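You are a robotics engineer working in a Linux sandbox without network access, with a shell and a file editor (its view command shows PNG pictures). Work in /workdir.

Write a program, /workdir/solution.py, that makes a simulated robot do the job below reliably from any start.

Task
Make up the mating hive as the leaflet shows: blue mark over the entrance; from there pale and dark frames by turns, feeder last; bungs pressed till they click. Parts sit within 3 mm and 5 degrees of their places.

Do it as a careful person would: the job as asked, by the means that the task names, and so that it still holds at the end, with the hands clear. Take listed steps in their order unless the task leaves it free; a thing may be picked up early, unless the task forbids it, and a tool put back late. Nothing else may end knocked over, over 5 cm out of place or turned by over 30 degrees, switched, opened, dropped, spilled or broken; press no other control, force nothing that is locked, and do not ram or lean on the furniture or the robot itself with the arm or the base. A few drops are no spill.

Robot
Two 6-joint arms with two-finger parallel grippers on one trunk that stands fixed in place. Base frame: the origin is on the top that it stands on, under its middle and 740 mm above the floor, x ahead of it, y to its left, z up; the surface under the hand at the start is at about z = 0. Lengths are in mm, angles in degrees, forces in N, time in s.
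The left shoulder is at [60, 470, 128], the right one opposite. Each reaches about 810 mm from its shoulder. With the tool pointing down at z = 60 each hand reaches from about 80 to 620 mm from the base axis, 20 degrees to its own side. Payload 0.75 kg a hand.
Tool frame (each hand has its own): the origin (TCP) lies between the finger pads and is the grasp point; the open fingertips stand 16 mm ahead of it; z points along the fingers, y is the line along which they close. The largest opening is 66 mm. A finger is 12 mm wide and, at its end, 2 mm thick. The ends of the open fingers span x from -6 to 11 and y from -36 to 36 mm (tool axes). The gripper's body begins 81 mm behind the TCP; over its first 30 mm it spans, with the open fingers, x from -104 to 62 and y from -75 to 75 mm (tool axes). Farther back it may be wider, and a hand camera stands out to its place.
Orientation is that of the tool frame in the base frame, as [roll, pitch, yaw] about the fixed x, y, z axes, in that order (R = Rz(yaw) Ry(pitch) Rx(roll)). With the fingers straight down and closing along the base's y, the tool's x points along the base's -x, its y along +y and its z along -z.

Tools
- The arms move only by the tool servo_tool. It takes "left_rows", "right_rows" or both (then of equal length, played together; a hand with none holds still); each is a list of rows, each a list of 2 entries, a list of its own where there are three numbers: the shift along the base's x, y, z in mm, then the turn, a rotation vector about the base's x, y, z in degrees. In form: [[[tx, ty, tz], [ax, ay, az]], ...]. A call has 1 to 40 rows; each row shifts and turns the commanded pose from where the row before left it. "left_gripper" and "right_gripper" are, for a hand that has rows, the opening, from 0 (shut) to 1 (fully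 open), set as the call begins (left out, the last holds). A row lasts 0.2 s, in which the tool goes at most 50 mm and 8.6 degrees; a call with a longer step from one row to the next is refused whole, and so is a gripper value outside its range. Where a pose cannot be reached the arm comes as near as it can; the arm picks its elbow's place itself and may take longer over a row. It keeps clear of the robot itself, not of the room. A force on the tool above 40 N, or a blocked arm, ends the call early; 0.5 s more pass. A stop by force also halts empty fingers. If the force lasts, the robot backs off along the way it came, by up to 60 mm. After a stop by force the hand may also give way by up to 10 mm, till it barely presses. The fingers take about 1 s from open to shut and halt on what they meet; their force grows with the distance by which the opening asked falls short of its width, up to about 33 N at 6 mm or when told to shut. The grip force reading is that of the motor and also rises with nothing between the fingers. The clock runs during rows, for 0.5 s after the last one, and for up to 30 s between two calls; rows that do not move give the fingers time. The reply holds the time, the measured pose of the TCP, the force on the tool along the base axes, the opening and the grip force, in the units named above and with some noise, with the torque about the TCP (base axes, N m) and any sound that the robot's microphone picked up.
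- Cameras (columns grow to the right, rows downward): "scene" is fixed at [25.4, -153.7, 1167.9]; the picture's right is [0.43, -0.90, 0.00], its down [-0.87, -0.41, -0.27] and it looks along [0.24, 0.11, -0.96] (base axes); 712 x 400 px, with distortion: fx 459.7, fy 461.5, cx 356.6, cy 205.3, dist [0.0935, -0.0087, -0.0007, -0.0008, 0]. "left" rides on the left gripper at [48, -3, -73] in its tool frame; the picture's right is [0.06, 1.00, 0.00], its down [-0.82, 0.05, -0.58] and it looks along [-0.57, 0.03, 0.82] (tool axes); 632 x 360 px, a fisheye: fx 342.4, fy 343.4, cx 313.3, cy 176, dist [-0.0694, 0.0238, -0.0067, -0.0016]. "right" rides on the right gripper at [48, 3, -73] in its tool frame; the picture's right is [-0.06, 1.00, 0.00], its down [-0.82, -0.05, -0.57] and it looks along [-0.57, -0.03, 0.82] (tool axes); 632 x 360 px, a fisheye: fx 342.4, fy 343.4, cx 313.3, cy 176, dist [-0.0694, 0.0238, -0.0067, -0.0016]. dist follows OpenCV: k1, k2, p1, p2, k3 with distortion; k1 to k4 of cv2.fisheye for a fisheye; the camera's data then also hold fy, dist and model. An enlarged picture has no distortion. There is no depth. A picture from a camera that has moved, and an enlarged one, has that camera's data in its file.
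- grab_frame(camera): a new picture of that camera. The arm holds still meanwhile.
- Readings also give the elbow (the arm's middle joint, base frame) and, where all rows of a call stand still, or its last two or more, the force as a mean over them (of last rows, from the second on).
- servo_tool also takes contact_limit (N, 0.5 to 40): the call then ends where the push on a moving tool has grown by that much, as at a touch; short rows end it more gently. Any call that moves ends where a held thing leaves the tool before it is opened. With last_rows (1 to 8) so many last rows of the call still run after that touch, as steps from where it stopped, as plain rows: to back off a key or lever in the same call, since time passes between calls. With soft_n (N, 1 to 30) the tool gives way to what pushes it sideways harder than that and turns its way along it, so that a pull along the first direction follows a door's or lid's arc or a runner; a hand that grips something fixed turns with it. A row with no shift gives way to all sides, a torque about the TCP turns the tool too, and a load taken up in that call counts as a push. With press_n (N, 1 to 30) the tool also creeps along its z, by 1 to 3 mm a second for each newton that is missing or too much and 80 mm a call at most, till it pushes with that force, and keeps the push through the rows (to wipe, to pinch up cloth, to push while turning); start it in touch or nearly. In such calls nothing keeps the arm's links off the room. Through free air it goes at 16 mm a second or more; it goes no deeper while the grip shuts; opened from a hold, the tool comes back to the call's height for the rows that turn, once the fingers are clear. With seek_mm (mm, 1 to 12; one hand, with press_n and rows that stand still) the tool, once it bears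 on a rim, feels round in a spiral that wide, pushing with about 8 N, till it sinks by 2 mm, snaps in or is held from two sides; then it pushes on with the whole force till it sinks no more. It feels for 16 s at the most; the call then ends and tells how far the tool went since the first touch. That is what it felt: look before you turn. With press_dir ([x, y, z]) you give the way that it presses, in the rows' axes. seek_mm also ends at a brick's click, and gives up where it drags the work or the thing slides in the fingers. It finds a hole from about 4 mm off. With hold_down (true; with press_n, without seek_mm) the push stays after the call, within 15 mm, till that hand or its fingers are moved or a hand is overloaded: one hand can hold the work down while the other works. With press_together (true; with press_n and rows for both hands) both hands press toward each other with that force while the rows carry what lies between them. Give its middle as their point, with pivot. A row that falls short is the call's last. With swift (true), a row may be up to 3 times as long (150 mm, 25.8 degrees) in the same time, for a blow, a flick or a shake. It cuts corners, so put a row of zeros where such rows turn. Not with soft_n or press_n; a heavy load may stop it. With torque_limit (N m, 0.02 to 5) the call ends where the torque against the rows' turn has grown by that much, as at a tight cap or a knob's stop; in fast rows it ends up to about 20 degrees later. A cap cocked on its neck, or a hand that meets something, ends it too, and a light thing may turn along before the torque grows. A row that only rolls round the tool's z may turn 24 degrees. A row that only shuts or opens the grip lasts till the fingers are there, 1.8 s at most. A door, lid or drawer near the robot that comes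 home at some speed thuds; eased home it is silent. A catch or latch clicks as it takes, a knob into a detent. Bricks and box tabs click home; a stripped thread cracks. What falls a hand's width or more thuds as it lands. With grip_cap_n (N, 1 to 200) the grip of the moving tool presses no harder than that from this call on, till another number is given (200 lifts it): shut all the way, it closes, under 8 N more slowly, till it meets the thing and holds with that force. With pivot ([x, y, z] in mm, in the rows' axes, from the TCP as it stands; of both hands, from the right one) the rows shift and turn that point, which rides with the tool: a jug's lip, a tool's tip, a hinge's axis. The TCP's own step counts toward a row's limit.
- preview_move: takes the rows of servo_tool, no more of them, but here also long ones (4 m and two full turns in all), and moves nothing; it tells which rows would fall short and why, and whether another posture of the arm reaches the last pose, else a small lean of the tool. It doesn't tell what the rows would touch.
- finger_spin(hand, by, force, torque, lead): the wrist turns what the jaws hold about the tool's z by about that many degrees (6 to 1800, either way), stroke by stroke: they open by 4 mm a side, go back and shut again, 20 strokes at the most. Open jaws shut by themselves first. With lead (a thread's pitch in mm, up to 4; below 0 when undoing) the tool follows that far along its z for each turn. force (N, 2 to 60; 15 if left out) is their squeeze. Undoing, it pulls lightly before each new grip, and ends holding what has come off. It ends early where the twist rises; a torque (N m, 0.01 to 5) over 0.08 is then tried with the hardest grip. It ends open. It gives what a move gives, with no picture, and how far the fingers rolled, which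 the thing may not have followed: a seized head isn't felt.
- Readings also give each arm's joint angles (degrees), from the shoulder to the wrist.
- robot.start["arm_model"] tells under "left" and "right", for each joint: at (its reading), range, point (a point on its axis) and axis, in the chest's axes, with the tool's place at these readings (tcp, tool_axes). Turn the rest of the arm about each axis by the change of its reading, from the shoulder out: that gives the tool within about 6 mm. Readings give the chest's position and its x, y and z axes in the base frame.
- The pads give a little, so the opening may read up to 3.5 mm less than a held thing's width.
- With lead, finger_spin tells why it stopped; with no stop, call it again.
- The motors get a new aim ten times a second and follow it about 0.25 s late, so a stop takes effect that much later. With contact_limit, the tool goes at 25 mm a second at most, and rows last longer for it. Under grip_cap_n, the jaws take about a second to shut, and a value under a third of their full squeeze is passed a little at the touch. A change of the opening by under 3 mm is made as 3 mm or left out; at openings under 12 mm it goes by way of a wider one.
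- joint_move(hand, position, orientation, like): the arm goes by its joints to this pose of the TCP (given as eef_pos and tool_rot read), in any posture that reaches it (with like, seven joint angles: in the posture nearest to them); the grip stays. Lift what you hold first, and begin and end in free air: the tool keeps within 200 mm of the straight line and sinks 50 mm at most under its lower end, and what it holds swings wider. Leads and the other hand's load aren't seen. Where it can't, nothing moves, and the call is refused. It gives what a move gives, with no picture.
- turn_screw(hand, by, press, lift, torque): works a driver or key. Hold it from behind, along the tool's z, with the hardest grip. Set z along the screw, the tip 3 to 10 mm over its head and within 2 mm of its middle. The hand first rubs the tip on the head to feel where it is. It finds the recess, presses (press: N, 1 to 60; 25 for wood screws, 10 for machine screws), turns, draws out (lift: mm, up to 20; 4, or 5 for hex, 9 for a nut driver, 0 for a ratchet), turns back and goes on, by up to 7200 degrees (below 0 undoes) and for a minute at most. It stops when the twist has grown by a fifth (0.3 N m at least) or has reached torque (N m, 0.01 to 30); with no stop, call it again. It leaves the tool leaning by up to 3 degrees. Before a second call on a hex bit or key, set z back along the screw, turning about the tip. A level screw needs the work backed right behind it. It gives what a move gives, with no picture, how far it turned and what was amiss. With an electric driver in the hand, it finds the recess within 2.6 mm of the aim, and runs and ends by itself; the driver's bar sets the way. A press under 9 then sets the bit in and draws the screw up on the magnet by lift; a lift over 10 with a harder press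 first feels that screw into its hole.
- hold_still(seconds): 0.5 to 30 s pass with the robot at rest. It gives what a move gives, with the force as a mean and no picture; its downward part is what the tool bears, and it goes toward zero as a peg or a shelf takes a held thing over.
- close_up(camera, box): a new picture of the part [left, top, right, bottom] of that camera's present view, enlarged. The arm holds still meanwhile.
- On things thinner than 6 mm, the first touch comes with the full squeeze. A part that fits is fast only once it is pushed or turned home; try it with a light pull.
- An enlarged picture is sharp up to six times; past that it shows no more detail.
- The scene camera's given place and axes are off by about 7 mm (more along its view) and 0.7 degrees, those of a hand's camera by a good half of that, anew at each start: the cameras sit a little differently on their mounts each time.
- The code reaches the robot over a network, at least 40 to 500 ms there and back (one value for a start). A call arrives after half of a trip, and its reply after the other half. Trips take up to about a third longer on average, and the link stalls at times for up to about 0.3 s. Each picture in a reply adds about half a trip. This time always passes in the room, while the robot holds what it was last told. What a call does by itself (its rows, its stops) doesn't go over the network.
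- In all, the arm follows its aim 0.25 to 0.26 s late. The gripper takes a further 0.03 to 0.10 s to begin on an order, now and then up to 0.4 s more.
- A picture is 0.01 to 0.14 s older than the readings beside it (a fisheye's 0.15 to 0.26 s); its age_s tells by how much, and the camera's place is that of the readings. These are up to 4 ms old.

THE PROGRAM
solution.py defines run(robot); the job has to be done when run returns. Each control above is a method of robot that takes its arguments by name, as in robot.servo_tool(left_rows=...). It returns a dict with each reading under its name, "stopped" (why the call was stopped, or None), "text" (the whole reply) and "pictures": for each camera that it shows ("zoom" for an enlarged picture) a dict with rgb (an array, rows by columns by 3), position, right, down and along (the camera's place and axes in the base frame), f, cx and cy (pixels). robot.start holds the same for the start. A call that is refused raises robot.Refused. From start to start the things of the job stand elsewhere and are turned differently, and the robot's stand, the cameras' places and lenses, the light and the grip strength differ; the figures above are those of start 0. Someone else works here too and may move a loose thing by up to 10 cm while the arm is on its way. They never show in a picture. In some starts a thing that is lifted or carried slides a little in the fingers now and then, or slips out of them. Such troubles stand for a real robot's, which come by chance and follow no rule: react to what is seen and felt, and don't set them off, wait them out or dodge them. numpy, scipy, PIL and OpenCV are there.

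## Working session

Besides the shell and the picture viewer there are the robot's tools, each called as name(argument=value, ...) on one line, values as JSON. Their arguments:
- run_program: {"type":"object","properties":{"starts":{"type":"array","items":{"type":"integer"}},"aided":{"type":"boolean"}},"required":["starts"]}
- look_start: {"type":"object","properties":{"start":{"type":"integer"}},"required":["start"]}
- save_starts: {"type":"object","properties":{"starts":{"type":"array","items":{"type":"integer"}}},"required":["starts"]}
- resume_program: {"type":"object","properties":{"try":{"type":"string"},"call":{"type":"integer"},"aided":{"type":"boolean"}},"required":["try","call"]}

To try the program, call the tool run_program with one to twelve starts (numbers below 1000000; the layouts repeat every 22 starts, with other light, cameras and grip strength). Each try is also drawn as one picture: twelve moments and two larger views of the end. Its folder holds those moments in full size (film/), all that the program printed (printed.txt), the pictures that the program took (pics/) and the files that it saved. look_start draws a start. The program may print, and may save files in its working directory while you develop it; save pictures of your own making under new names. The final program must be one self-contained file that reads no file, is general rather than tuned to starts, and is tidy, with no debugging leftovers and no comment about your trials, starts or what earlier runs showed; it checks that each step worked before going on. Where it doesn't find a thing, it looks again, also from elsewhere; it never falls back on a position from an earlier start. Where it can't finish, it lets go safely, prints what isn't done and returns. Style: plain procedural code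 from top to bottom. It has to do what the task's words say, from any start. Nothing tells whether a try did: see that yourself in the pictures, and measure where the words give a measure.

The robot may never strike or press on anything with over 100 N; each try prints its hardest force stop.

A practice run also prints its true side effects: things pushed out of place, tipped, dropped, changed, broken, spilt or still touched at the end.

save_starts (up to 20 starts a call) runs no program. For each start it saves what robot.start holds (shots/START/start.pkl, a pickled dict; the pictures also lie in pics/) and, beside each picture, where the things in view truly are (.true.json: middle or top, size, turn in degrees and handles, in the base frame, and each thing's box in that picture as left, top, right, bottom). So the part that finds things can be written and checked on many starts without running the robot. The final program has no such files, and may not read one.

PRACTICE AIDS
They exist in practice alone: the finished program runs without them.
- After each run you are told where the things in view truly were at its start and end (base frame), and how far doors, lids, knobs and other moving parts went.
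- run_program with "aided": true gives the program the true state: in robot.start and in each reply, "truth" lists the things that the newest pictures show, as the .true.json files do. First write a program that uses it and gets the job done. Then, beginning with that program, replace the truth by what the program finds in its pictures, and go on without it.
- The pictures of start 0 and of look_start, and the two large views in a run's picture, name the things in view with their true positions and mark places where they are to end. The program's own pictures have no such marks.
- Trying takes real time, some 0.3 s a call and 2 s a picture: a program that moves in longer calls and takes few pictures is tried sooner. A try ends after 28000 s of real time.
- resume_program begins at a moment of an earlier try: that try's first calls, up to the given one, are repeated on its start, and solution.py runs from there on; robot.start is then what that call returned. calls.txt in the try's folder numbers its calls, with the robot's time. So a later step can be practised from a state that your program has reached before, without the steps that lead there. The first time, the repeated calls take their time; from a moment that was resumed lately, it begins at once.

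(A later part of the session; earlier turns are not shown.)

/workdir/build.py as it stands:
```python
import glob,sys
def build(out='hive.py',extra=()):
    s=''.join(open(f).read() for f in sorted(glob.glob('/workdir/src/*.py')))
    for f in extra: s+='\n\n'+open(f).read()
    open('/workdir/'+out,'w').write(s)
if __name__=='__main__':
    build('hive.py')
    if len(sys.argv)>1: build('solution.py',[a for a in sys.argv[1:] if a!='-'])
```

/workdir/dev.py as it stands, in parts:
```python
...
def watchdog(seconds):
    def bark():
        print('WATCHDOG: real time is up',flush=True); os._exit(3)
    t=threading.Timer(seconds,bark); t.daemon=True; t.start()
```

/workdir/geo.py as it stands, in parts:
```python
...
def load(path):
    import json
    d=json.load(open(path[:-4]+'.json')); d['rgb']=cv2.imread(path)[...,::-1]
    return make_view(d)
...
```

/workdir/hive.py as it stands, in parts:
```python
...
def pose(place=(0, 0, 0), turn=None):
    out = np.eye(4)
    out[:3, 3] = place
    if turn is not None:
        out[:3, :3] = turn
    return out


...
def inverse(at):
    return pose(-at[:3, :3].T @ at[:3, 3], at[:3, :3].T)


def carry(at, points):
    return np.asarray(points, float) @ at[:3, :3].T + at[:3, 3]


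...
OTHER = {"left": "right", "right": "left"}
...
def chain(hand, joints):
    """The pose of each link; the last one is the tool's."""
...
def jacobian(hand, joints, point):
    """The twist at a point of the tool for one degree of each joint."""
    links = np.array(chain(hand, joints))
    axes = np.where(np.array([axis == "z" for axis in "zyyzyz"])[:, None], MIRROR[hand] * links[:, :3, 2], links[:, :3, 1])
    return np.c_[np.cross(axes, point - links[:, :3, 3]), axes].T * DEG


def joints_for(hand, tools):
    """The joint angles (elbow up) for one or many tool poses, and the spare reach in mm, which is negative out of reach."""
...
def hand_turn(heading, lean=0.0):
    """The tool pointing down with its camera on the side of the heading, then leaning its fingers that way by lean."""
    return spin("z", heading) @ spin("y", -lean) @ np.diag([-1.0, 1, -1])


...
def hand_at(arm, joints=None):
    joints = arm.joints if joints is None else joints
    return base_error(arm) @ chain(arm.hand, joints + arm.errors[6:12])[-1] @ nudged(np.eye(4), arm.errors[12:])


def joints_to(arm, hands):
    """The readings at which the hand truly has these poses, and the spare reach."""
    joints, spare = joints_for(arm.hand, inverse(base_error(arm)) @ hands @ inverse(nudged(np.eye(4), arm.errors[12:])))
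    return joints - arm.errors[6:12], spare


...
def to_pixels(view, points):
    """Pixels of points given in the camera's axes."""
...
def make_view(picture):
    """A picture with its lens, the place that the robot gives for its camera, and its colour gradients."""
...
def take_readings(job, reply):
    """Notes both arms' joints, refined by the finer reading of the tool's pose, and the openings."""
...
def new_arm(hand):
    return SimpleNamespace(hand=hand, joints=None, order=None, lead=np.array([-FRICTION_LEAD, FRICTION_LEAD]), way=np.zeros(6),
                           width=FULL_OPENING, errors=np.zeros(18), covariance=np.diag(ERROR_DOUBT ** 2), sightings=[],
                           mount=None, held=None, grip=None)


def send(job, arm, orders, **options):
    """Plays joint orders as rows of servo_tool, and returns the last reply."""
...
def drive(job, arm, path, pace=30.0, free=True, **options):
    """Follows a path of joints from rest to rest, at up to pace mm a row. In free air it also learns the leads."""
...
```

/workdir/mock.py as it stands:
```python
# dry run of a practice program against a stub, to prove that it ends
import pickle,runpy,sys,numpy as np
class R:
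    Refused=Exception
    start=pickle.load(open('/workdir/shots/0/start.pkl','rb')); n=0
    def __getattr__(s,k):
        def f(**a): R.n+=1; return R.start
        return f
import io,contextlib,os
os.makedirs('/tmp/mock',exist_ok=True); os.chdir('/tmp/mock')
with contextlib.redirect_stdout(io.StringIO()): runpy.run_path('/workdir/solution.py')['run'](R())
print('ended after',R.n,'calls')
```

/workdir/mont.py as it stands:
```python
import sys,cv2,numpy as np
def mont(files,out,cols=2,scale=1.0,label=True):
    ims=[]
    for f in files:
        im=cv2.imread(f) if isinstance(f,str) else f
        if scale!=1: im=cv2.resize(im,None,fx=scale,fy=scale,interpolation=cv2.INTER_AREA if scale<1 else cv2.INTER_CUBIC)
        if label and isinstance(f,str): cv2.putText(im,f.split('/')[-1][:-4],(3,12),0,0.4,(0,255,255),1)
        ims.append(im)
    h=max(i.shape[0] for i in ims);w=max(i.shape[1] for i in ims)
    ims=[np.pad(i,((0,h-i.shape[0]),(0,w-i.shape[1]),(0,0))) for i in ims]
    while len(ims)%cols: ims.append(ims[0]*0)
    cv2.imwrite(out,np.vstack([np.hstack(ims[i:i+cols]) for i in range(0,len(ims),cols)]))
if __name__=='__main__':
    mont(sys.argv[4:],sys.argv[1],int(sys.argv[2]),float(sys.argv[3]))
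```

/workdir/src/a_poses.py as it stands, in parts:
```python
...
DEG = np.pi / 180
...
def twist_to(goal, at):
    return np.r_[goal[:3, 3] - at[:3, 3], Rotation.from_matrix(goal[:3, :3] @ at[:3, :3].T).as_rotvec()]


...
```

run_program(starts=[0])

```text
start 0: the program ran to its end; ended at 129 s after 69 calls; force stops 0; side effects: none; picture: runs/010_start0/film.png
truly, at the start (base frame, mm): entrance block middle [212.0, 174.0, 15.0], turned -18.0 degrees; hive body middle [405.0, 125.0, 59.0], turned -90.0 degrees; pale wax frame middle [417.0, -225.0, 56.0], turned -90.0 degrees; dark comb frame middle [249.0, -225.0, 56.0], turned -90.0 degrees; pale wax frame middle [291.0, -225.0, 56.0], turned -90.0 degrees; dark comb frame middle [333.0, -225.0, 56.0], turned -90.0 degrees; pale wax frame middle [501.0, -225.0, 56.0], turned -90.0 degrees; dark comb frame middle [459.0, -225.0, 56.0], turned -90.0 degrees; frame feeder middle [375.0, -225.0, 56.0], turned -90.0 degrees; hive inner cover middle [408.0, 344.0, 27.0], turned -111.0 degrees; hive roof middle [398.0, -426.0, 32.0], turned 111.0 degrees; feed bung middle [131.0, 269.0, 11.0], turned 16.0 degrees; queen cell bung middle [143.0, 369.0, 11.0], turned 163.0 degrees; hive floor middle [374.0, -50.0, 28.0], turned -90.0 degrees; hive work board middle [375.0, -50.0, 40.0], turned -90.0 degrees; hive leaflet middle [671.0, 31.0, 133.0], turned -92.0 degrees
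truly, at the end (base frame, mm): entrance block middle [212.0, 174.0, 15.0], turned -18.0 degrees; hive body middle [405.0, 125.0, 59.0], turned -90.0 degrees; pale wax frame middle [417.0, -225.0, 56.0], turned -90.0 degrees; dark comb frame middle [249.0, -225.0, 56.0], turned -90.0 degrees; pale wax frame middle [291.0, -225.0, 56.0], turned -90.0 degrees; dark comb frame middle [333.0, -225.0, 56.0], turned -90.0 degrees; pale wax frame middle [501.0, -225.0, 56.0], turned -90.0 degrees; dark comb frame middle [459.0, -225.0, 56.0], turned -90.0 degrees; frame feeder middle [375.0, -225.0, 56.0], turned -90.0 degrees; hive inner cover middle [408.0, 344.0, 27.0], turned -111.0 degrees; hive roof middle [398.0, -426.0, 32.0], turned 111.0 degrees; feed bung middle [131.0, 269.0, 11.0], turned 16.0 degrees; queen cell bung middle [143.0, 369.0, 11.0], turned 163.0 degrees; hive floor middle [374.0, -50.0, 28.0], turned -90.0 degrees; hive work board middle [375.0, -50.0, 40.0], turned -90.0 degrees; hive leaflet middle [671.0, 31.0, 133.0], turned -92.0 degrees
-0.38 -0.08]
 down10 err [-0.71 -0.03 -0.8 ] [ 0.13 -0.04  0.  ] dq [ 0.05 -0.25  0.58  0.03 -0.46  0.03] lead [-0.23 -2.72  0.5   0.11 -0.94 -0.05]
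 down30 err [ 0.28 -0.32 -0.4 ] [ 0.04 -0.03  0.26] dq [-0.1  -0.05  0.16  0.16 -0.14 -0.4 ] lead [-0.04 -2.77  0.66  0.27 -1.07 -0.45]
 down30 err [ 0.18 -0.22  3.4 ] [-0.07 -0.07 -0.05] dq [ 0.02 -0.04 -0.6  -0.16  0.65  0.13] lead [-0.22 -0.26  0.06  0.11 -0.43 -0.32]
 down8 err [-0.1   0.61 -0.3 ] [ 0.15 -0.1  -0.04] dq [ 0.06 -0.03  0.15 -0.03 -0.31  0.09] lead [-0.16 -0.29  0.21 -0.02 -0.74 -0.23]
 down6 err [-0.82  0.26  0.91] [0.09 0.08 0.03] dq [ 0.05 -0.09 -0.03  0.11  0.09  0.02] lead [ 0.01 -0.38  0.18  0.09 -0.65 -0.21]
 down6 err [-0.14  0.06 -0.  ] [0.05 0.09 0.02] dq [-0.03  0.   -0.    0.13  0.02 -0.07] lead [-0.02 -0.37  0.18  0.24 -0.63 -0.39]
 down6 err [ 0.5  -0.41 -0.5 ] [-0.04  0.07 -0.32] dq [-0.03  0.04  0.02 -0.11 -0.    0.33] lead [-0.06 -0.34  0.2   0.13 -0.63 -0.06]
 down3 err [ 0.87 -0.23  0.4 ] [-0.16 -0.08 -0.08] dq [-0.03  0.1  -0.26 -0.21  0.24  0.11] lead [-0.08 -0.23 -0.07 -0.23 -0.4   0.31]
 side(2, 0, 0) err [0.28 0.38 1.81] [ 0.12  0.16 -0.05] dq [-0.07  0.05 -0.41  0.21  0.37 -0.03] lead [-0.29 -0.19 -0.82 -0.02 -0.01 -0.09]
 side(0, -1.5, 0) err [-0.81 -0.03 -4.19] [-0.13  0.43 -0.04] dq [-0.02  0.22  0.37  0.27 -0.22 -0.03] lead [-0.3  -2.55 -0.45  0.4  -0.24 -0.12]
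 side(-1, 1, 0) err [-0.32  0.27 -0.89] [-0.19 -0.2   0.48] dq [ 0.08  0.06  0.06 -0.09 -0.07 -0.43] lead [ 0.05 -0.13 -0.    0.31 -0.47 -0.12]
 side(0, 0, 5) err [0.38 0.58 0.5 ] [-0.04  0.1   0.21] dq [-0.05  0.19 -0.41  0.17  0.33 -0.28] lead [ 0.   -2.36 -0.85  0.15  0.09 -0.4 ]
 up err [-0.52  0.67  0.2 ] [-0.17  0.02  0.24] dq [ 0.1   0.2  -0.39 -0.03  0.35 -0.14] lead [-0.21  0.07 -1.25  0.12  0.44 -0.27]
time 61.664268016815186
go err [-3.63 -0.78  5.51] [-0.58 -0.35 -0.65] dq [ 0.21 -0.42 -0.27  0.21  0.55  0.19] lead [-0.14 -0.13  0.23  0.62 -0.01 -0.16]
go err [ 0.69 -0.62 -1.5 ] [ 0.13 -0.33 -0.69] dq [-0.04 -0.26  0.67 -0.18 -0.72  0.64] lead [ 0.03 -2.47  0.4  -0.06 -0.28  0.38]
go err [ 0.89 -0.23 -0.69] [-0.27  0.31  0.31] dq [-0.15  0.37 -0.43  0.09  0.45 -0.46] lead [-0.12 -2.1  -0.03  0.03 -0.28 -0.51]
go err [-1.42 -3.02  1.2 ] [-0.18 -0.13  0.09] dq [ 0.01 -0.66  0.76 -0.21 -0.04 -0.08] lead [-0.23 -0.51 -0.31  0.02 -0.   -0.59]
go err [ 1.78  1.79 -1.7 ] [ 0.22 -0.53 -0.22] dq [ 0.02  0.48 -0.04 -0.72 -0.31  0.92] lead [ 0.06 -2.08  0.46 -0.84 -0.61  0.91]
time 88.78933525085449 128.9
```

```bash
cd /workdir; head -48 runs/010_start0/printed.txt | cut -c1-900; python3 mont.py v/a.png 2 1.2 $(ls runs/010_start0/pics/*left.png | tail -4)
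```

```text
left joint_move [ 0.04 -0.33 -0.96 -0.08  0.31  0.04] 0.8 t: 0.8
left_eef_pos: [399.1, 329.9, 237.7]
left_tool_rot: [179.7, -0.9, 180.0]
left_force: [-4.5, 2.3, -3.5]
left_torque: [-0.08, -0.14, 0.0]
left_gripper_width: 66.0
left_gripper_force: 0.1
left_joint angles: [22.4, 2.1, 0.0, 85.6, 0.1, 93.2, 22.4]
left_elbow: [124.9, 442.9, 425.9]
right_eef_pos: [
right joint_move [-0.06 -0.17 -0.87  0.    0.31  0.01] 1.7 
{'stopped': None, 'text': "left hand would fall short: row 1, 2, 3 (row 1: the arm would meet the robot's body; short by 46.0 mm and 0.0 degrees; no clear posture reaches the last pose from here)", 'left hand would fall short': "row 1, 2, 3 (row 1: the arm would meet the robot's body; short by 46.0 mm and 0.0 degrees; no clear posture reaches the last pose from here)"}
{'stopped': None, 'text': 'every row is in reach', 'every row is in reach': ''}
go err [-1.53  0.5   3.09] [-0.81 -0.78 -0.13] dq [-0.14 -0.87  0.22  0.3  -0.44 -0.21] lead [ 0.11 -1.77  0.5   0.1  -0.19 -0.01]
go err [-1.53 -4.73 15.2 ] [ 1.33 -0.81 -0.09] dq [-0.15 -1.85  0.56  0.05 -0.25  0.1 ] lead [ 0.1  -0.95  0.28 -0.15 -0.5  -0.1 ]
 settle err [-1.03 -0.53 10.5 ] [ 0.71 -1.    0.08] dq [ 0.2  -0.65 -0.54 -0.47  0.03 -0.04] lead [-0.15 -2.85  0.14 -0.23 -0.46  0.23]
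 settle err [ 1.07 -0.02  2.89] [ 0.14 -0.48 -0.25] dq [ 0.03  0.22 -0.75 -0.4   0.23  0.06] lead [ 0.14 -2.63 -0.47 -0.55 -0.24 -0.04]
 settle err [ 0.39  1.98 -4.9 ] [-0.17  0.21  0.35] dq [ 0.01  0.19  0.55  0.19 -0.57 -0.  ] lead [ 0.15 -0.76  0.08 -0.37 -0.49  0.23]
 down10 err [-0.11 -0.41 -0.4 ] [0.02 0.2  0.05] dq [-0.08 -0.08  0.13  0.22 -0.01 -0.09] lead [ 0.07 -2.71  0.27 -0.01 -0.47  0.14]
 down30 err [-0.24  0.16  0.4 ] [ 0.45  0.07 -0.08] dq [-0.05 -0.2   0.23  0.24 -0.27  0.26] lead [-0.21 -2.91  0.5  -0.13 -0.74  0.4 ]
 down30 err [ 0.47  0.36 -0.1 ] [-0.08 -0.41 -0.07] dq [ 0.11  0.05  0.1  -0.5  -0.17  0.33] lead [-0.1  -2.86  0.59 -0.63 -0.91  0.73]
 down8 err [-0.23  0.58 -1.6 ] [-0.28  0.19  0.28] dq [ 0.02  0.19 -0.09  0.13  0.06 -0.37] lead [ 0.12 -2.66  0.5  -0.5  -0.86  0.36]
 down6 err [-0.51 -0.21 -0.09] [-0.3   0.31 -0.07] dq [ 0.01  0.2  -0.44  0.21  0.6  -0.32] lead [ 0.13 -0.7   0.06 -0.29 -0.26  0.04]
 down6 err [ 0.49  0.18 -3.3 ] [0.03 0.3  0.05] dq [-0.13  0.19  0.19  0.27 -0.31 -0.02] lead [ 0.01 -0.51  0.25 -0.02 -0.56  0.02]
 down6 err [ 1.38 -0.42 -0.59] [-0.12  0.02 -0.12] dq [-0.13  0.22 -0.27 -0.01  0.13 -0.1 ] lead [-0.22 -0.29 -0.02 -0.03 -0.43 -0.08]
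 down3 err [-0.61 -0.01  1.  ] [ 0.15 -0.15 -0.02] dq [ 0.08 -0.21  0.23 -0.13 -0.13  0.23] lead [-0.15 -0.5   0.21 -0.42 -0.56  0.15]
 side(2, 0, 0) err [0.27 0.88 1.81] [ 0.34 -0.19 -0.05] dq [ 0.03 -0.05 -0.19 -0.03 -0.09  0.16] lead [-0.12 -0.55  0.05 -0.45 -0.64  0.31]
 side(0, -1.5, 0) err [ 0.08 -0.61 -1.39] [-0.15  0.18 -0.13] dq [-0.05  0.1   0.02  0.08  0.13  0.  ] lead [-0.17 -2.75  0.22 -0.34 -0.52  0.15]
 side(-1, 1, 0) err [ 0.57 -1.12  1.8 ] [-0.19 -0.21 -0.29] dq [ 0.   -0.02 -0.24 -0.3   0.42  0.1 ] lead [ 0.12 -0.56 -0.18 -0.14 -0.26  0.25]
 side(0, 0, 5) err [0.17 0.06 0.71] [-0.13  0.12  0.02] dq [-0.02  0.13 -0.4   0.14  0.35 -0.31] lead [ 0.1  -2.62 -0.59 -0.2   0.09  0.  ]
 up err [-0.02  0.48 -1.5 ] [-0.06  0.43  0.16] dq [-0.09  0.26 -0.34  0.42  0.23 -0.31] lead [ 0.01 -0.3  -0.92  0.28  0.32 -0.31]
go err [ 1.78  0.48 -5.8 ] [-0.69  0.16 -0.22] dq [ 0.02  0.62  0.43 -0.35 -0.39  0.27] lead [-0.15 -1.82  0.42 -0.07 -0.07 -0.04]
 settle err [-0.32 -0.21  2.31] [0.01 0.   0.09] dq [ 0.01 -0.05 -0.39  0.02  0.42 -0.14] lead [-0.14  0.08  0.03 -0.13 -0.21  0.07]
 settle err [-0.51 -0.11 -0.7 ] [-0.35  0.3   0.13] dq [ 0.04  0.2  -0.12  0.02  0.36 -0.14] lead [-0.09 -1.62 -0.74 -0.11  0.29 -0.18]
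 settle err [-0.11 -0.41  0.01] [ 0.08  0.   -0.1 ] dq [-0.06 -0.1   0.11  0.05 -0.06  0.05] lead [ 0.08 -0.02 -0.63 -0.07  0.23 -0.13]
 down10 err [0.38 0.19 0.01] [ 0.03 -0.02  0.07] dq [-0.04  0.04 -0.04  0.02 -0.05 -0.11] lead [-0.19 -1.58 -0.01 -0.05 -0.26 -0.03]
 down30 err [-0.41  0.38 -0.7 ] [-0.08  0.12 -0.02] dq [0.08 0.1  0.01 0.03 0.04 0.09] lead [-0.11  0.08 -0.   -0.1  -0.22  0.06]
 down30 err [ 0.07 -0.4   0.6 ] [ 0.09 -0.13 -0.34] dq [-0.01 -0.13  0.04 -0.08 -0.02  0.34] lead [ 0.07 -0.05  0.04 -0.18 -0.24  0.4 ]
 down8 err [0.48 0.78 0.21] [0.1  0.   0.18] dq [-0.03  0.1  -0.15  0.09 -0.06 -0.22] lead [ 0.04  0.05 -0.11 -0.08 -0.3   0.18]
 down6 err [-0.42 -0.73 -0.99] [ 0.04  0.18 -0.11] dq [-0.12 -0.06  0.24  0.16 -0.1  -0.03] lead [-0.08 -0.01  0.13  0.1  -0.4  -0.16]
 down6 err [ 0.88 -0.01  0.51] [-0.12 -0.19  0.04] dq [ 0.02  0.07 -0.15 -0.23  0.06  0.02] lead [-0.1   0.05 -0.02 -0.14 -0.34  0.2 ]
 down6 err [ 0.29  0.28 -0.99] [-0.17  0.03  0.3 ] dq [ 0.03  0.19 -0.01 -0.07 -0.06 -0.25] lead [-0.07  0.24 -0.03 -0.15 -0.4  -0.05]
 down3 err [-0.11 -0.31  0.51] [ 0.12 -0.18 -0.16] dq [ 0.03 -0.19  0.13 -0.1  -0.12  0.23] lead [-0.04  0.05  0.1  -0.25 -0.51  0.08]
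 side(2, 0, 0) err [-0.5  -0.92  0.01] [-0.08  0.14 -0.22] dq [-0.06 -0.08  0.07  0.05  0.17  0.13] lead [-0.15 -0.04 -0.55 -0.2  -0.34  0.2 ]
 side(0, -1.5, 0) err [ 0.88  0.58 -0.18] [ 0.19 -0.07  0.05] dq [-0.1   0.07 -0.04  0.07 -0.25 -0.13] lead [-0.25 -1.51  0.07 -0.06 -0.01  0.07]
 side(-1, 1, 0) err [-0.21  0.87 -0.19] [0.04 0.01 0.1 ] dq [ 0.1   0.08 -0.05  0.03 -0.06  0.  ] lead [ 0.17  0.05 -0.61 -0.03 -0.39 -0.05]
 side(0, 0, 5) err [ 0.78 -0.52  1.11] [0.02 0.01 0.01] dq [-0.18 -0.04 -0.18  0.06  0.18 -0.23] lead [-0.01 -1.54 -0.79  0.03  0.17 -0.16]
 up err [ 0.19 -0.12 -0.3 ] [0.05 0.11 0.11] dq [-0.12  0.01  0.03  0.14 -0.05 -0.22] lead [-0.37  0.06 -0.75  0.17  0.12 -0.38]
```

View /workdir/v/a.png

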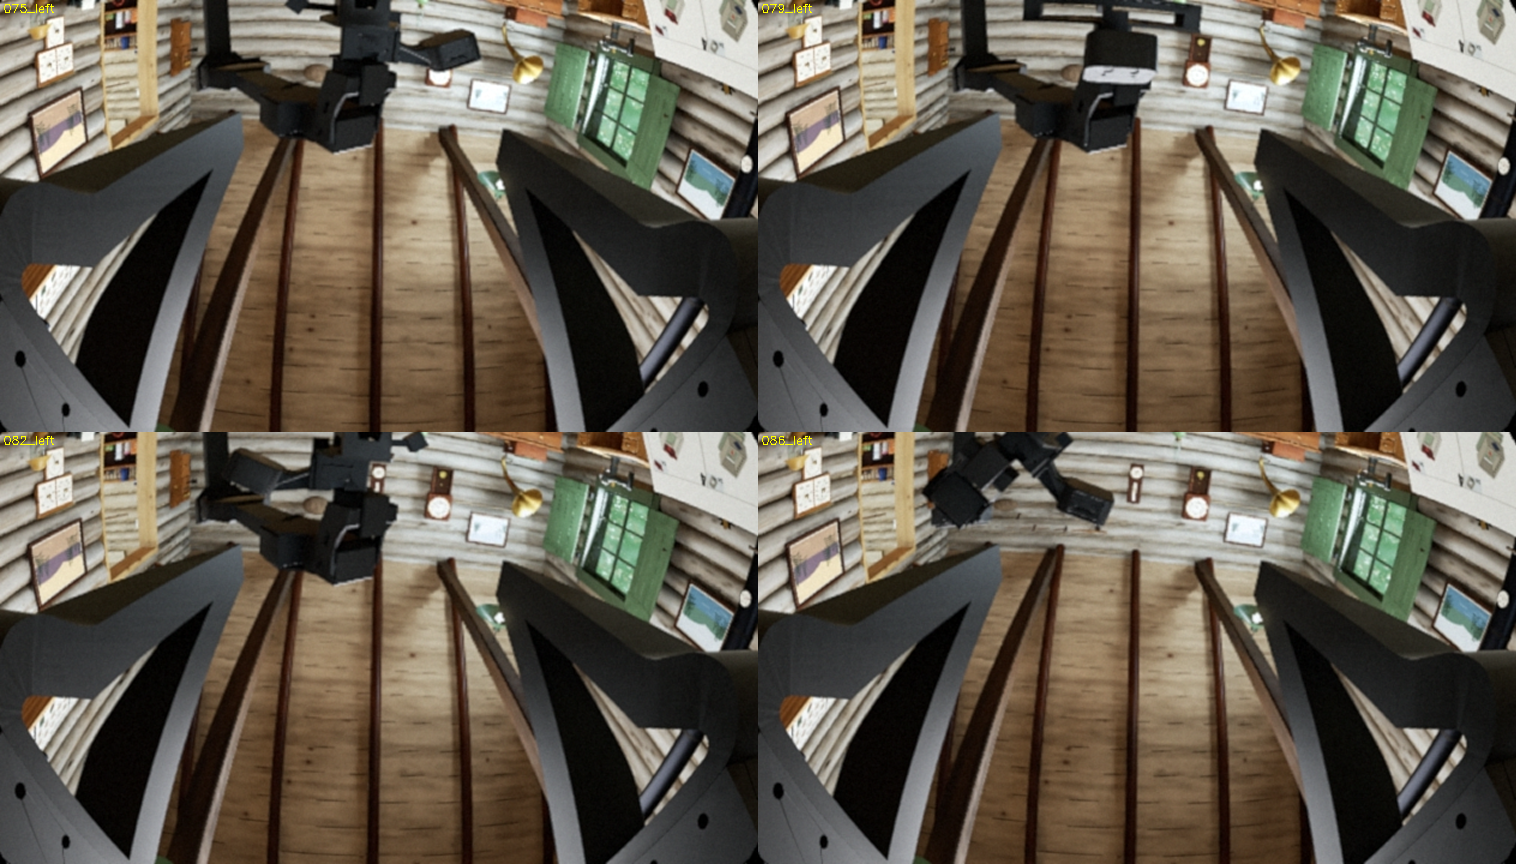

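```bash
cd /workdir; cat > t12.py <<'EOF'
import pickle,dev
from hive import *
M=pickle.load(open('runs/009_start0/log.pkl','rb'))['moves']
last={}
D=[]
for h,q,qr,T,F,t in M:
    if h in last:
        d=qr-last[h]; tool=chain(h,qr)[-1]
        g=jacobian(h,qr,carry(tool,(0,0,-100)))[2]
        D.append((d,q-qr,g,h=='left'))
    last[h]=qr
d,e,g,l=map(np.array,zip(*D)); print(len(d))
for j in range(6):
    k=np.abs(d[:,j])>0.6; s=np.sign(d[k,j])
    A=np.c_[np.ones(k.sum()),l[k],g[k,j],s,s*np.abs(g[k,j])]
    x=np.linalg.lstsq(np.r_[A,1e-2*np.eye(5)],np.r_[e[k,j],np.zeros(5)],rcond=None)[0]
    print(j,k.sum(),x.round(3).tolist(),(A@x-e[k,j]).std(),g[k,j].min(),g[k,j].max())
for T in (pose((455,-50,200),hand_turn(180,-38)),pose((300,-225,170),hand_turn(180,-10)),pose((380,-40,190),hand_turn(60,25))):
    q=joints_for('right',T)[0]; print(jacobian('right',q,carry(T,(0,0,-100)))[2])
EOF
timeout 100 python3 t12.py
```

```text
78
0 40 [0.079, 0.027, 0.0, 0.018, 0.0] 0.4390181414676748 0.0 0.0
1 30 [-0.608, -0.298, 0.018, -0.542, 0.181] 0.36829118069467903 -9.191478545284667 -2.862005732167527
2 37 [1.489, -0.512, 0.105, 0.104, 0.049] 0.5896204836232648 -6.007871337186098 -4.578250939548185
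3 40 [-0.339, -0.235, 1.968, 0.099, -0.588] 0.7678658784703468 -0.7046069067843613 0.7995570133142289
4 39 [-0.964, 0.488, 0.129, -0.038, 0.708] 0.5281821966300292 -0.637496414129862 0.6535843658614507
5 44 [0.039, -0.107, -0.0, -0.115, -0.0] 0.5205430177703857 -1.7051801545819977e-16 1.2110654506974417e-16
[ 0.   -9.32 -5.82 -0.9  -0.49  0.  ]
[ 0.   -5.77 -5.3  -0.23 -0.19  0.  ]
[ 0.   -8.62 -5.95  0.1  -0.73  0.  ]
```

```bash
cd /workdir; cat > x1.py <<'EOF'
def run(robot):
    import sys,time,pickle; sys.path.insert(0,'/workdir')
    import dev; dev.watchdog(300); T0=time.time()
    job=SimpleNamespace(robot=robot,arms={h:new_arm(h) for h in OTHER})
    take_readings(job,robot.start)
    for h,arm in job.arms.items():
        p=[round(v,1) for v in robot.start[h+'_eef_pos']]; p[2]+=20
        r=take_readings(job,robot.joint_move(hand=h,position=p,orientation=[180,0,180]))
        arm.order=joints_for(h,pose(p,hand_turn(0)))[0]
    L,R=job.arms['left'],job.arms['right']
    def go(arm,T,pace=45):
        q,sp=joints_to(arm,T)
        if sp<3: print('unreachable',sp); return
        drive(job,arm,np.linspace(arm.joints,q,12),pace)
    pics=[]
    go(L,pose((300,330,300),hand_turn(0,0)))
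    go(L,pose((300,170,270),hand_turn(-90,55)))
    for hd,ln in ((0,0),(90,0),(-90,0),(90,-50)):
        go(R,pose((300,-110,200),hand_turn(hd,ln)))
        if hd==90: send(job,R,[R.order]*5,right_gripper=0.3)
        pics.append((robot.close_up(camera='left',box=[140,0,490,350])['pictures']['zoom'],hand_at(R),R.joints,R.width))
    go(R,pose((220,-480,300),hand_turn(0,0)))
    go(L,pose((300,330,300),hand_turn(0,0)))
    go(L,pose((260,290,100),hand_turn(150,35)))
    pics.append((robot.grab_frame(camera='left')['pictures']['left'],hand_at(L),L.joints,L.width))
    pickle.dump(pics,open('pics.pkl','wb'))
    for x,y in ((143,369),(75,330),(160,475),(200,400)):
      for hd,ln in ((0,0),(-50,30),(-140,30),(40,30),(-50,-30)):
        tw=twist_to(pose((x,y,25),hand_turn(hd,ln)),chain('left',L.order)[-1])
        print(x,y,hd,ln,joints_for('left',pose((x,y,25),hand_turn(hd,ln))),robot.preview_move(left_rows=[[list(tw[:3]),list(tw[3:]/DEG)]])['text'][30:130])
EOF
python3 build.py x1.py; timeout 100 python3 mock.py 2>&1 | tail -1; cat > t13.py <<'EOF'
import json
for s in range(20):
    d={t['name']:t for t in json.load(open(f'shots/{s}/pics/000_scene.true.json'))['things']}
    b=d['hive work board']['centre']
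    f=lambda n:(f"{d[n]['centre'][0]:.0f},{d[n]['centre'][1]:.0f},{d[n]['centre'][2]:.0f} y{d[n]['yaw']:.0f} t{d[n]['tilt']}" if n in d else '-').ljust(22)
    print(str(s).ljust(2),b[:2],*[f(n) for n in('hive body','entrance block','feed bung','queen cell bung','hive inner cover','hive leaflet')])
EOF
python3 t13.py
```

```text
KeyError: 'zoom'
0  [375.0, -50.0] 405,125,59 y-90 t0     212,174,15 y-18 t8     131,269,11 y16 t0      143,369,11 y163 t0     408,344,27 y-111 t0    671,31,133 y-92 t0    
1  [375.0, -50.0] 405,125,59 y-90 t0     222,139,15 y-151 t8    264,319,20 y-38 t0     170,266,11 y-70 t180   476,323,23 y-159 t4    652,-78,133 y-89 t0   
2  [375.0, -50.0] 405,125,59 y-90 t0     229,189,16 y-91 t0     237,429,11 y-102 t0    172,320,11 y73 t0      417,329,23 y-11 t3     669,-59,133 y-87 t0   
3  [375.0, -50.0] 440,123,59 y98 t0      272,176,16 y-130 t0    77,241,11 y159 t0      139,320,11 y-128 t0    436,362,26 y-142 t5    673,-58,133 y-89 t0   
4  [375.0, -50.0] 405,125,59 y-90 t0     250,125,16 y-90 t0     228,382,20 y142 t0     200,281,11 y-95 t0     408,336,27 y-56 t0     667,-17,133 y-87 t0   
5  [375.0, -50.0] 405,125,59 y-90 t0     235,180,16 y118 t0     187,329,16 y91 t93     245,425,11 y-152 t0    446,335,27 y159 t0     675,-14,133 y-88 t0   
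6  [375.0, -50.0] 405,125,59 y-90 t0     250,125,16 y-90 t0     300,282,20 y159 t0     169,250,11 y-116 t0    425,327,23 y175 t3     669,-91,133 y-94 t0   Traceback (most recent call last):
  File "/workdir/t13.py", line 4, in <module>
    b=d['hive work board']['centre']
      ~^^^^^^^^^^^^^^^^^^^
KeyError: 'hive work board'
```

run_program(starts=[0])

```text
start 0: the program ran to its end; ended at 37 s after 36 calls; force stops 0; side effects: none; picture: runs/011_start0/film.png
truly, at the start (base frame, mm): entrance block middle [212.0, 174.0, 15.0], turned -18.0 degrees; hive body middle [405.0, 125.0, 59.0], turned -90.0 degrees; pale wax frame middle [417.0, -225.0, 56.0], turned -90.0 degrees; dark comb frame middle [249.0, -225.0, 56.0], turned -90.0 degrees; pale wax frame middle [291.0, -225.0, 56.0], turned -90.0 degrees; dark comb frame middle [333.0, -225.0, 56.0], turned -90.0 degrees; pale wax frame middle [501.0, -225.0, 56.0], turned -90.0 degrees; dark comb frame middle [459.0, -225.0, 56.0], turned -90.0 degrees; frame feeder middle [375.0, -225.0, 56.0], turned -90.0 degrees; hive inner cover middle [408.0, 344.0, 27.0], turned -111.0 degrees; hive roof middle [398.0, -426.0, 32.0], turned 111.0 degrees; feed bung middle [131.0, 269.0, 11.0], turned 16.0 degrees; queen cell bung middle [143.0, 369.0, 11.0], turned 163.0 degrees; hive floor middle [374.0, -50.0, 28.0], turned -90.0 degrees; hive work board middle [375.0, -50.0, 40.0], turned -90.0 degrees; hive leaflet middle [671.0, 31.0, 133.0], turned -92.0 degrees
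truly, at the end (base frame, mm): entrance block middle [212.0, 174.0, 15.0], turned -18.0 degrees; hive body middle [405.0, 125.0, 59.0], turned -90.0 degrees; pale wax frame middle [417.0, -225.0, 56.0], turned -90.0 degrees; dark comb frame middle [249.0, -225.0, 56.0], turned -90.0 degrees; pale wax frame middle [291.0, -225.0, 56.0], turned -90.0 degrees; dark comb frame middle [333.0, -225.0, 56.0], turned -90.0 degrees; pale wax frame middle [501.0, -225.0, 56.0], turned -90.0 degrees; dark comb frame middle [459.0, -225.0, 56.0], turned -90.0 degrees; frame feeder middle [375.0, -225.0, 56.0], turned -90.0 degrees; hive inner cover middle [408.0, 344.0, 27.0], turned -111.0 degrees; hive roof middle [398.0, -426.0, 32.0], turned 111.0 degrees; feed bung middle [131.0, 269.0, 11.0], turned 16.0 degrees; queen cell bung middle [143.0, 369.0, 11.0], turned 163.0 degrees
4356152945)) w 1 (row 1: the arm would meet the robot's body; short by 65.0 mm and 10.0 degrees; no clear posture
75 330 -140 30 (array([  39.58,  -26.32,  165.  ,   37.55,   53.8 , -126.41]), np.float64(24.006330826668233)) w 1 (row 1: the arm would meet the robot's body; short by 64.0 mm and 26.0 degrees; no clear posture
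75 330 40 30 (array([106.78,  -6.36, 147.81, -17.54,  65.39, 157.94]), np.float64(36.1815059015739)) w 1 (row 1: the arm would meet the robot's body; short by 54.0 mm and 7.0 degrees; no clear posture 
75 330 -50 -30 (array([ 69.9 ,  -3.5 , 144.43,  10.58,  67.92,  13.39]), np.float64(85.7141613509821)) 
160 475 0 0 (array([ -2.86, -39.74, 164.73,  -0.  ,  55.  ,  -2.86]), np.float64(20.124921972503927)) w 1 (row 1: the arm would meet the robot's body; short by 60.0 mm and 0.0 degrees; no clear posture 
160 475 -50 30 (array([ -66.36,  -35.83,  169.76,   29.95,   63.83, -134.03]), np.float64(9.08025734913545)) w 1 (row 1: the arm would meet the robot's body; short by 81.0 mm and 13.0 degrees; no clear posture
160 475 -140 30 (array([ -21.42,  -10.54,  152.32,    9.95,   67.22, -167.65]), np.float64(7.035041209835157)) w 1 (row 1: the arm would meet the robot's body; short by 93.0 mm and 38.0 degrees; no clear posture
160 475 40 30 (array([ 68.46, -46.54, 173.34, -31.03,  66.93, 124.35]), np.float64(-16.271485754539228)) w 1 (row 1: the arm would meet the robot's body; short by 84.0 mm and 12.0 degrees; no clear posture
160 475 -50 -30 (array([ 23.55, -12.51, 154.29, -14.09,  66.21, -17.53]), np.float64(56.13981342585154)) w 1 (row 1: the arm would meet the robot's body; short by 90.0 mm and 15.0 degrees; no clear posture
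200 400 0 0 (array([ 26.57, -23.65, 155.94,  -0.  ,  47.71,  26.57]), np.float64(51.169441437614125)) 
200 400 -50 30 (array([ -4.98, -40.98, 171.68,  41.1 ,  38.53, -85.33]), np.float64(-3.9912852028715946)) w 1 (row 1: the arm would meet the robot's body; short by 32.0 mm and 6.0 degrees; no clear posture 
200 400 -140 30 (array([   1.51,   -5.8 ,  147.16,   21.69,   63.73, -152.51]), np.float64(52.46046463411946)) w 1 (row 1: the arm would meet the robot's body; short by 26.0 mm and 12.0 degrees; no clear posture
200 400 40 30 (array([ 64.73, -18.9 , 159.87, -36.9 ,  53.65, 130.87]), np.float64(39.37858138559653)) w 1 (row 1: the arm would meet the robot's body; short by 46.0 mm and 8.0 degrees; no clear posture 
200 400 -50 -30 (array([ 35.67,  -0.22, 140.28,  -7.6 ,  69.33,  -9.78]), np.float64(98.1574666098862))
```

```bash
cd /workdir; cat > truth.py <<'EOF'
import json
def truth(s):
    out={}
    for cam in('scene','left','right'):
        for t in json.load(open(f'/workdir/shots/{s}/pics/000_{cam}.true.json'))['things']:
            out[t['name']+(str(t['centre'][0]) if 'frame' in t['name'] else '')]=t
    return out
EOF
cat > t13.py <<'EOF'
from truth import truth
for s in range(7,20):
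    d=truth(s)
    f=lambda n:(f"{d[n]['centre'][0]:.0f},{d[n]['centre'][1]:.0f},{d[n]['centre'][2]:.0f} y{d[n]['yaw']:.0f} t{d[n]['tilt']}" if n in d else '-').ljust(21)
    print(str(s).ljust(2),*[f(n) for n in('hive floor','hive body','entrance block','feed bung','queen cell bung','hive inner cover','hive leaflet')])
EOF
python3 t13.py
```

```text
7  -                     439,213,59 y94 t0     218,217,16 y64 t0     257,437,20 y-84 t0    179,393,11 y90 t0     417,401,27 y-115 t0   -                    
8  374,0,28 y-90 t0      405,175,59 y-90 t0    250,175,16 y-90 t0    257,399,20 y-54 t0    233,475,11 y-166 t0   436,406,27 y-45 t0    680,-34,133 y-91 t0  
9  374,-50,28 y-90 t0    405,125,59 y-90 t0    283,126,16 y-91 t0    265,283,20 y74 t0     201,409,11 y118 t0    471,361,23 y121 t3    668,-72,133 y-91 t0  
10 324,-50,28 y-90 t0    374,136,59 y95 t0     196,163,16 y-113 t0   182,424,11 y53 t0     85,284,11 y28 t0      416,360,23 y-33 t3    611,-26,133 y-93 t0  
11 374,-50,28 y-90 t0    405,125,59 y-90 t0    234,210,16 y105 t0    133,314,11 y35 t0     251,384,20 y-135 t0   440,357,27 y-146 t5   662,-29,133 y-88 t0  
12 374,-50,28 y-90 t0    405,125,59 y-90 t0    194,153,6 y-87 t90    75,311,11 y-32 t0     116,260,11 y95 t0     357,356,22 y-5 t3     682,-44,133 y-90 t0  
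13 374,-50,28 y-90 t0    405,125,59 y-90 t0    210,153,15 y-19 t8    232,267,20 y19 t0     151,270,11 y-104 t0   444,331,23 y5 t3      657,-164,133 y-92 t0 
14 374,-50,28 y-90 t0    405,125,59 y-90 t0    231,144,16 y73 t0     203,394,12 y110 t9    153,286,11 y47 t0     470,311,27 y5 t0      663,-89,133 y-93 t0  
15 374,-50,28 y-90 t0    405,125,59 y-90 t0    213,116,15 y14 t8     267,402,12 y10 t9     202,337,11 y-15 t0    459,327,23 y144 t2    671,-90,133 y-90 t0  
16 374,-50,28 y-90 t0    405,125,59 y-90 t0    250,125,16 y-90 t0    210,401,12 y-88 t9    222,278,20 y-77 t0    420,354,27 y-71 t0    665,-49,133 y-88 t0  
17 374,-50,28 y-90 t0    405,125,59 y-90 t0    246,158,16 y134 t0    174,316,11 y114 t0    154,256,11 y-84 t0    478,332,23 y154 t3    661,-55,133 y-93 t0  
18 374,-50,28 y-90 t0    405,125,59 y-90 t0    212,194,15 y-145 t8   102,335,11 y24 t0     199,284,12 y-84 t45   397,375,22 y-30 t3    665,-38,133 y-88 t0  
19 324,0,28 y-90 t0      355,175,59 y-90 t0    184,261,16 y-10 t0    200,398,20 y-94 t0    129,345,11 y141 t0    373,404,23 y-88 t5    632,-67,133 y-90 t0  
```

```bash
cd /workdir; python3 mont.py v/a.png 3 0.75 $(ls runs/011_start0/pics/*zoom.png) $(ls runs/011_start0/pics/*left.png | tail -1); sed 's/(array.*)) //' runs/011_start0/printed.txt | cut -c1-100 | head -7
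```

```text
unreachable -70.24767738842593
unreachable -7.8517653273436565
143 369 0 0 w 1 (row 1: the arm would meet the robot's body; short by 58.0 mm and 0.0 degrees; no cl
143 369 -50 30 w 1 (row 1: the arm would meet the robot's body; short by 47.0 mm and 9.0 degrees; no
143 369 -140 30 w 1 (row 1: the arm would meet the robot's body; short by 67.0 mm and 30.0 degrees; 
143 369 40 30 w 1 (row 1: the arm would meet the robot's body; short by 70.0 mm and 11.0 degrees; no
143 369 -50 -30 
```

View /workdir/v/a.png

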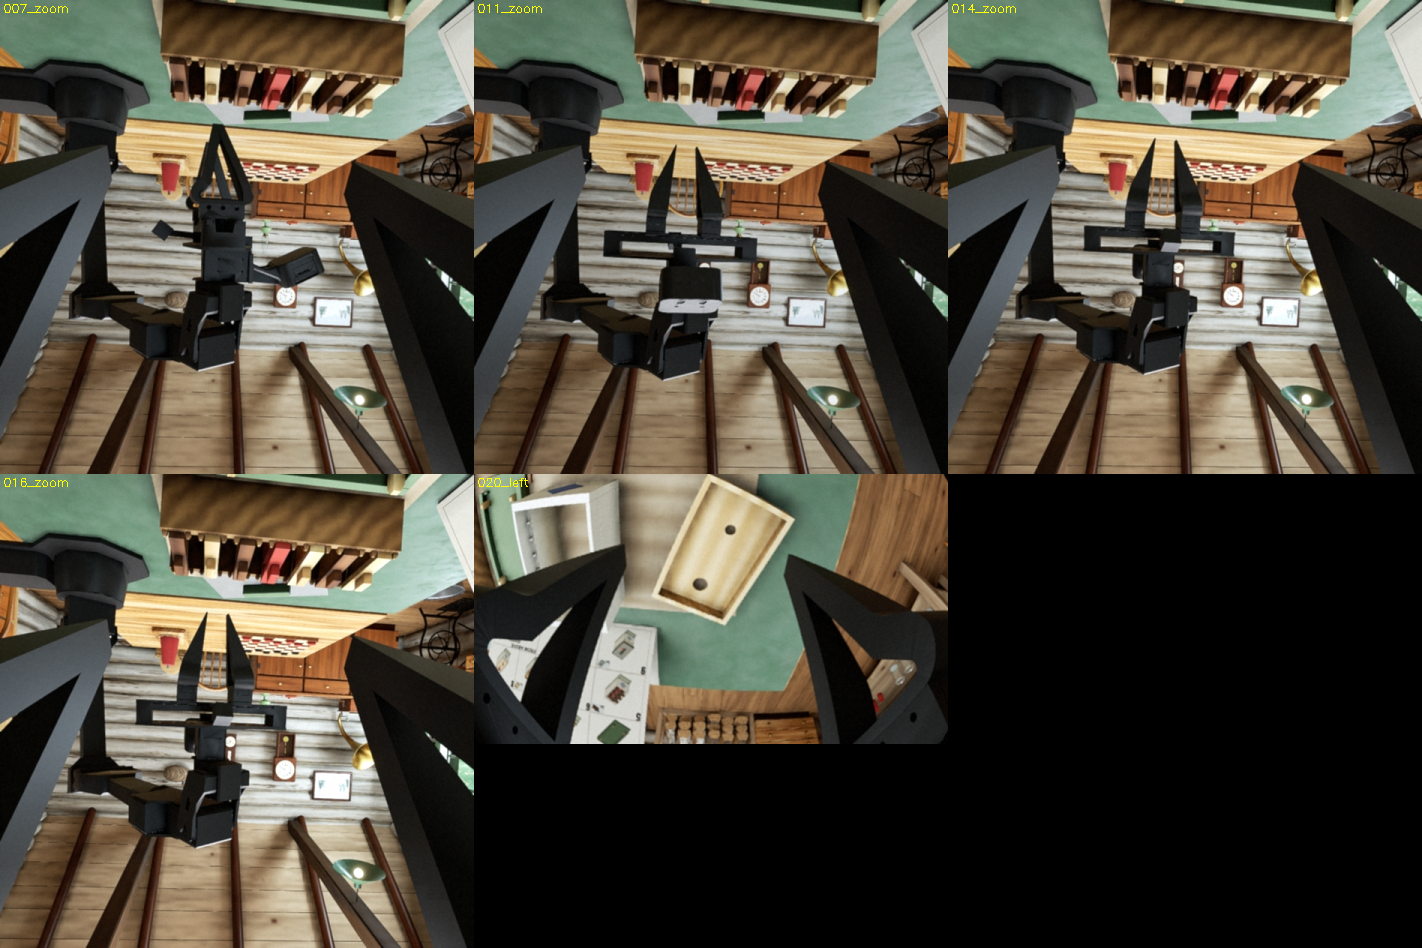

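```bash
cd /workdir; cat > t14.py <<'EOF'
import pickle,dev
from hive import *
P=pickle.load(open('runs/011_start0/pics.pkl','rb')); out=[]
for i,ax in((0,0),(2,1)):
    pic,H,q,w=P[i]; v=make_view(pic)
    u,z=np.meshgrid(np.arange(-130,130,1/3),np.arange(-260,40,1/3))
    pts=np.zeros(u.shape+(3,)); pts[...,ax]=u; pts[...,2]=z
    px=to_pixels(v,carry(inverse(v['given'])@H,pts)).astype(np.float32)
    im=cv2.remap(pic['rgb'][...,::-1].copy(),px,None,cv2.INTER_CUBIC); im=(255*(im/255)**.55).astype(np.uint8)
    for a in range(-120,130,20): cv2.line(im,((a+130)*3,0),((a+130)*3,900),(0,255,255),1) if a%40==0 else 0; cv2.putText(im,str(a),((a+130)*3,890),0,.4,(0,0,255))
    for a in range(-240,40,20): cv2.line(im,(0,(a+260)*3),(780,(a+260)*3),(0,255,255),1) if a%40==0 else 0; cv2.putText(im,str(a),(0,(a+260)*3),0,.4,(0,0,255))
    out.append(im); print(w,carry(inverse(H),v['given'][:3,3]))
cv2.imwrite('v/a.png',np.hstack(out))
EOF
timeout 100 python3 t14.py
```

```text
66.0 [  6.54 366.3  -93.35]
19.7 [369.58  -9.11 -78.09]
```

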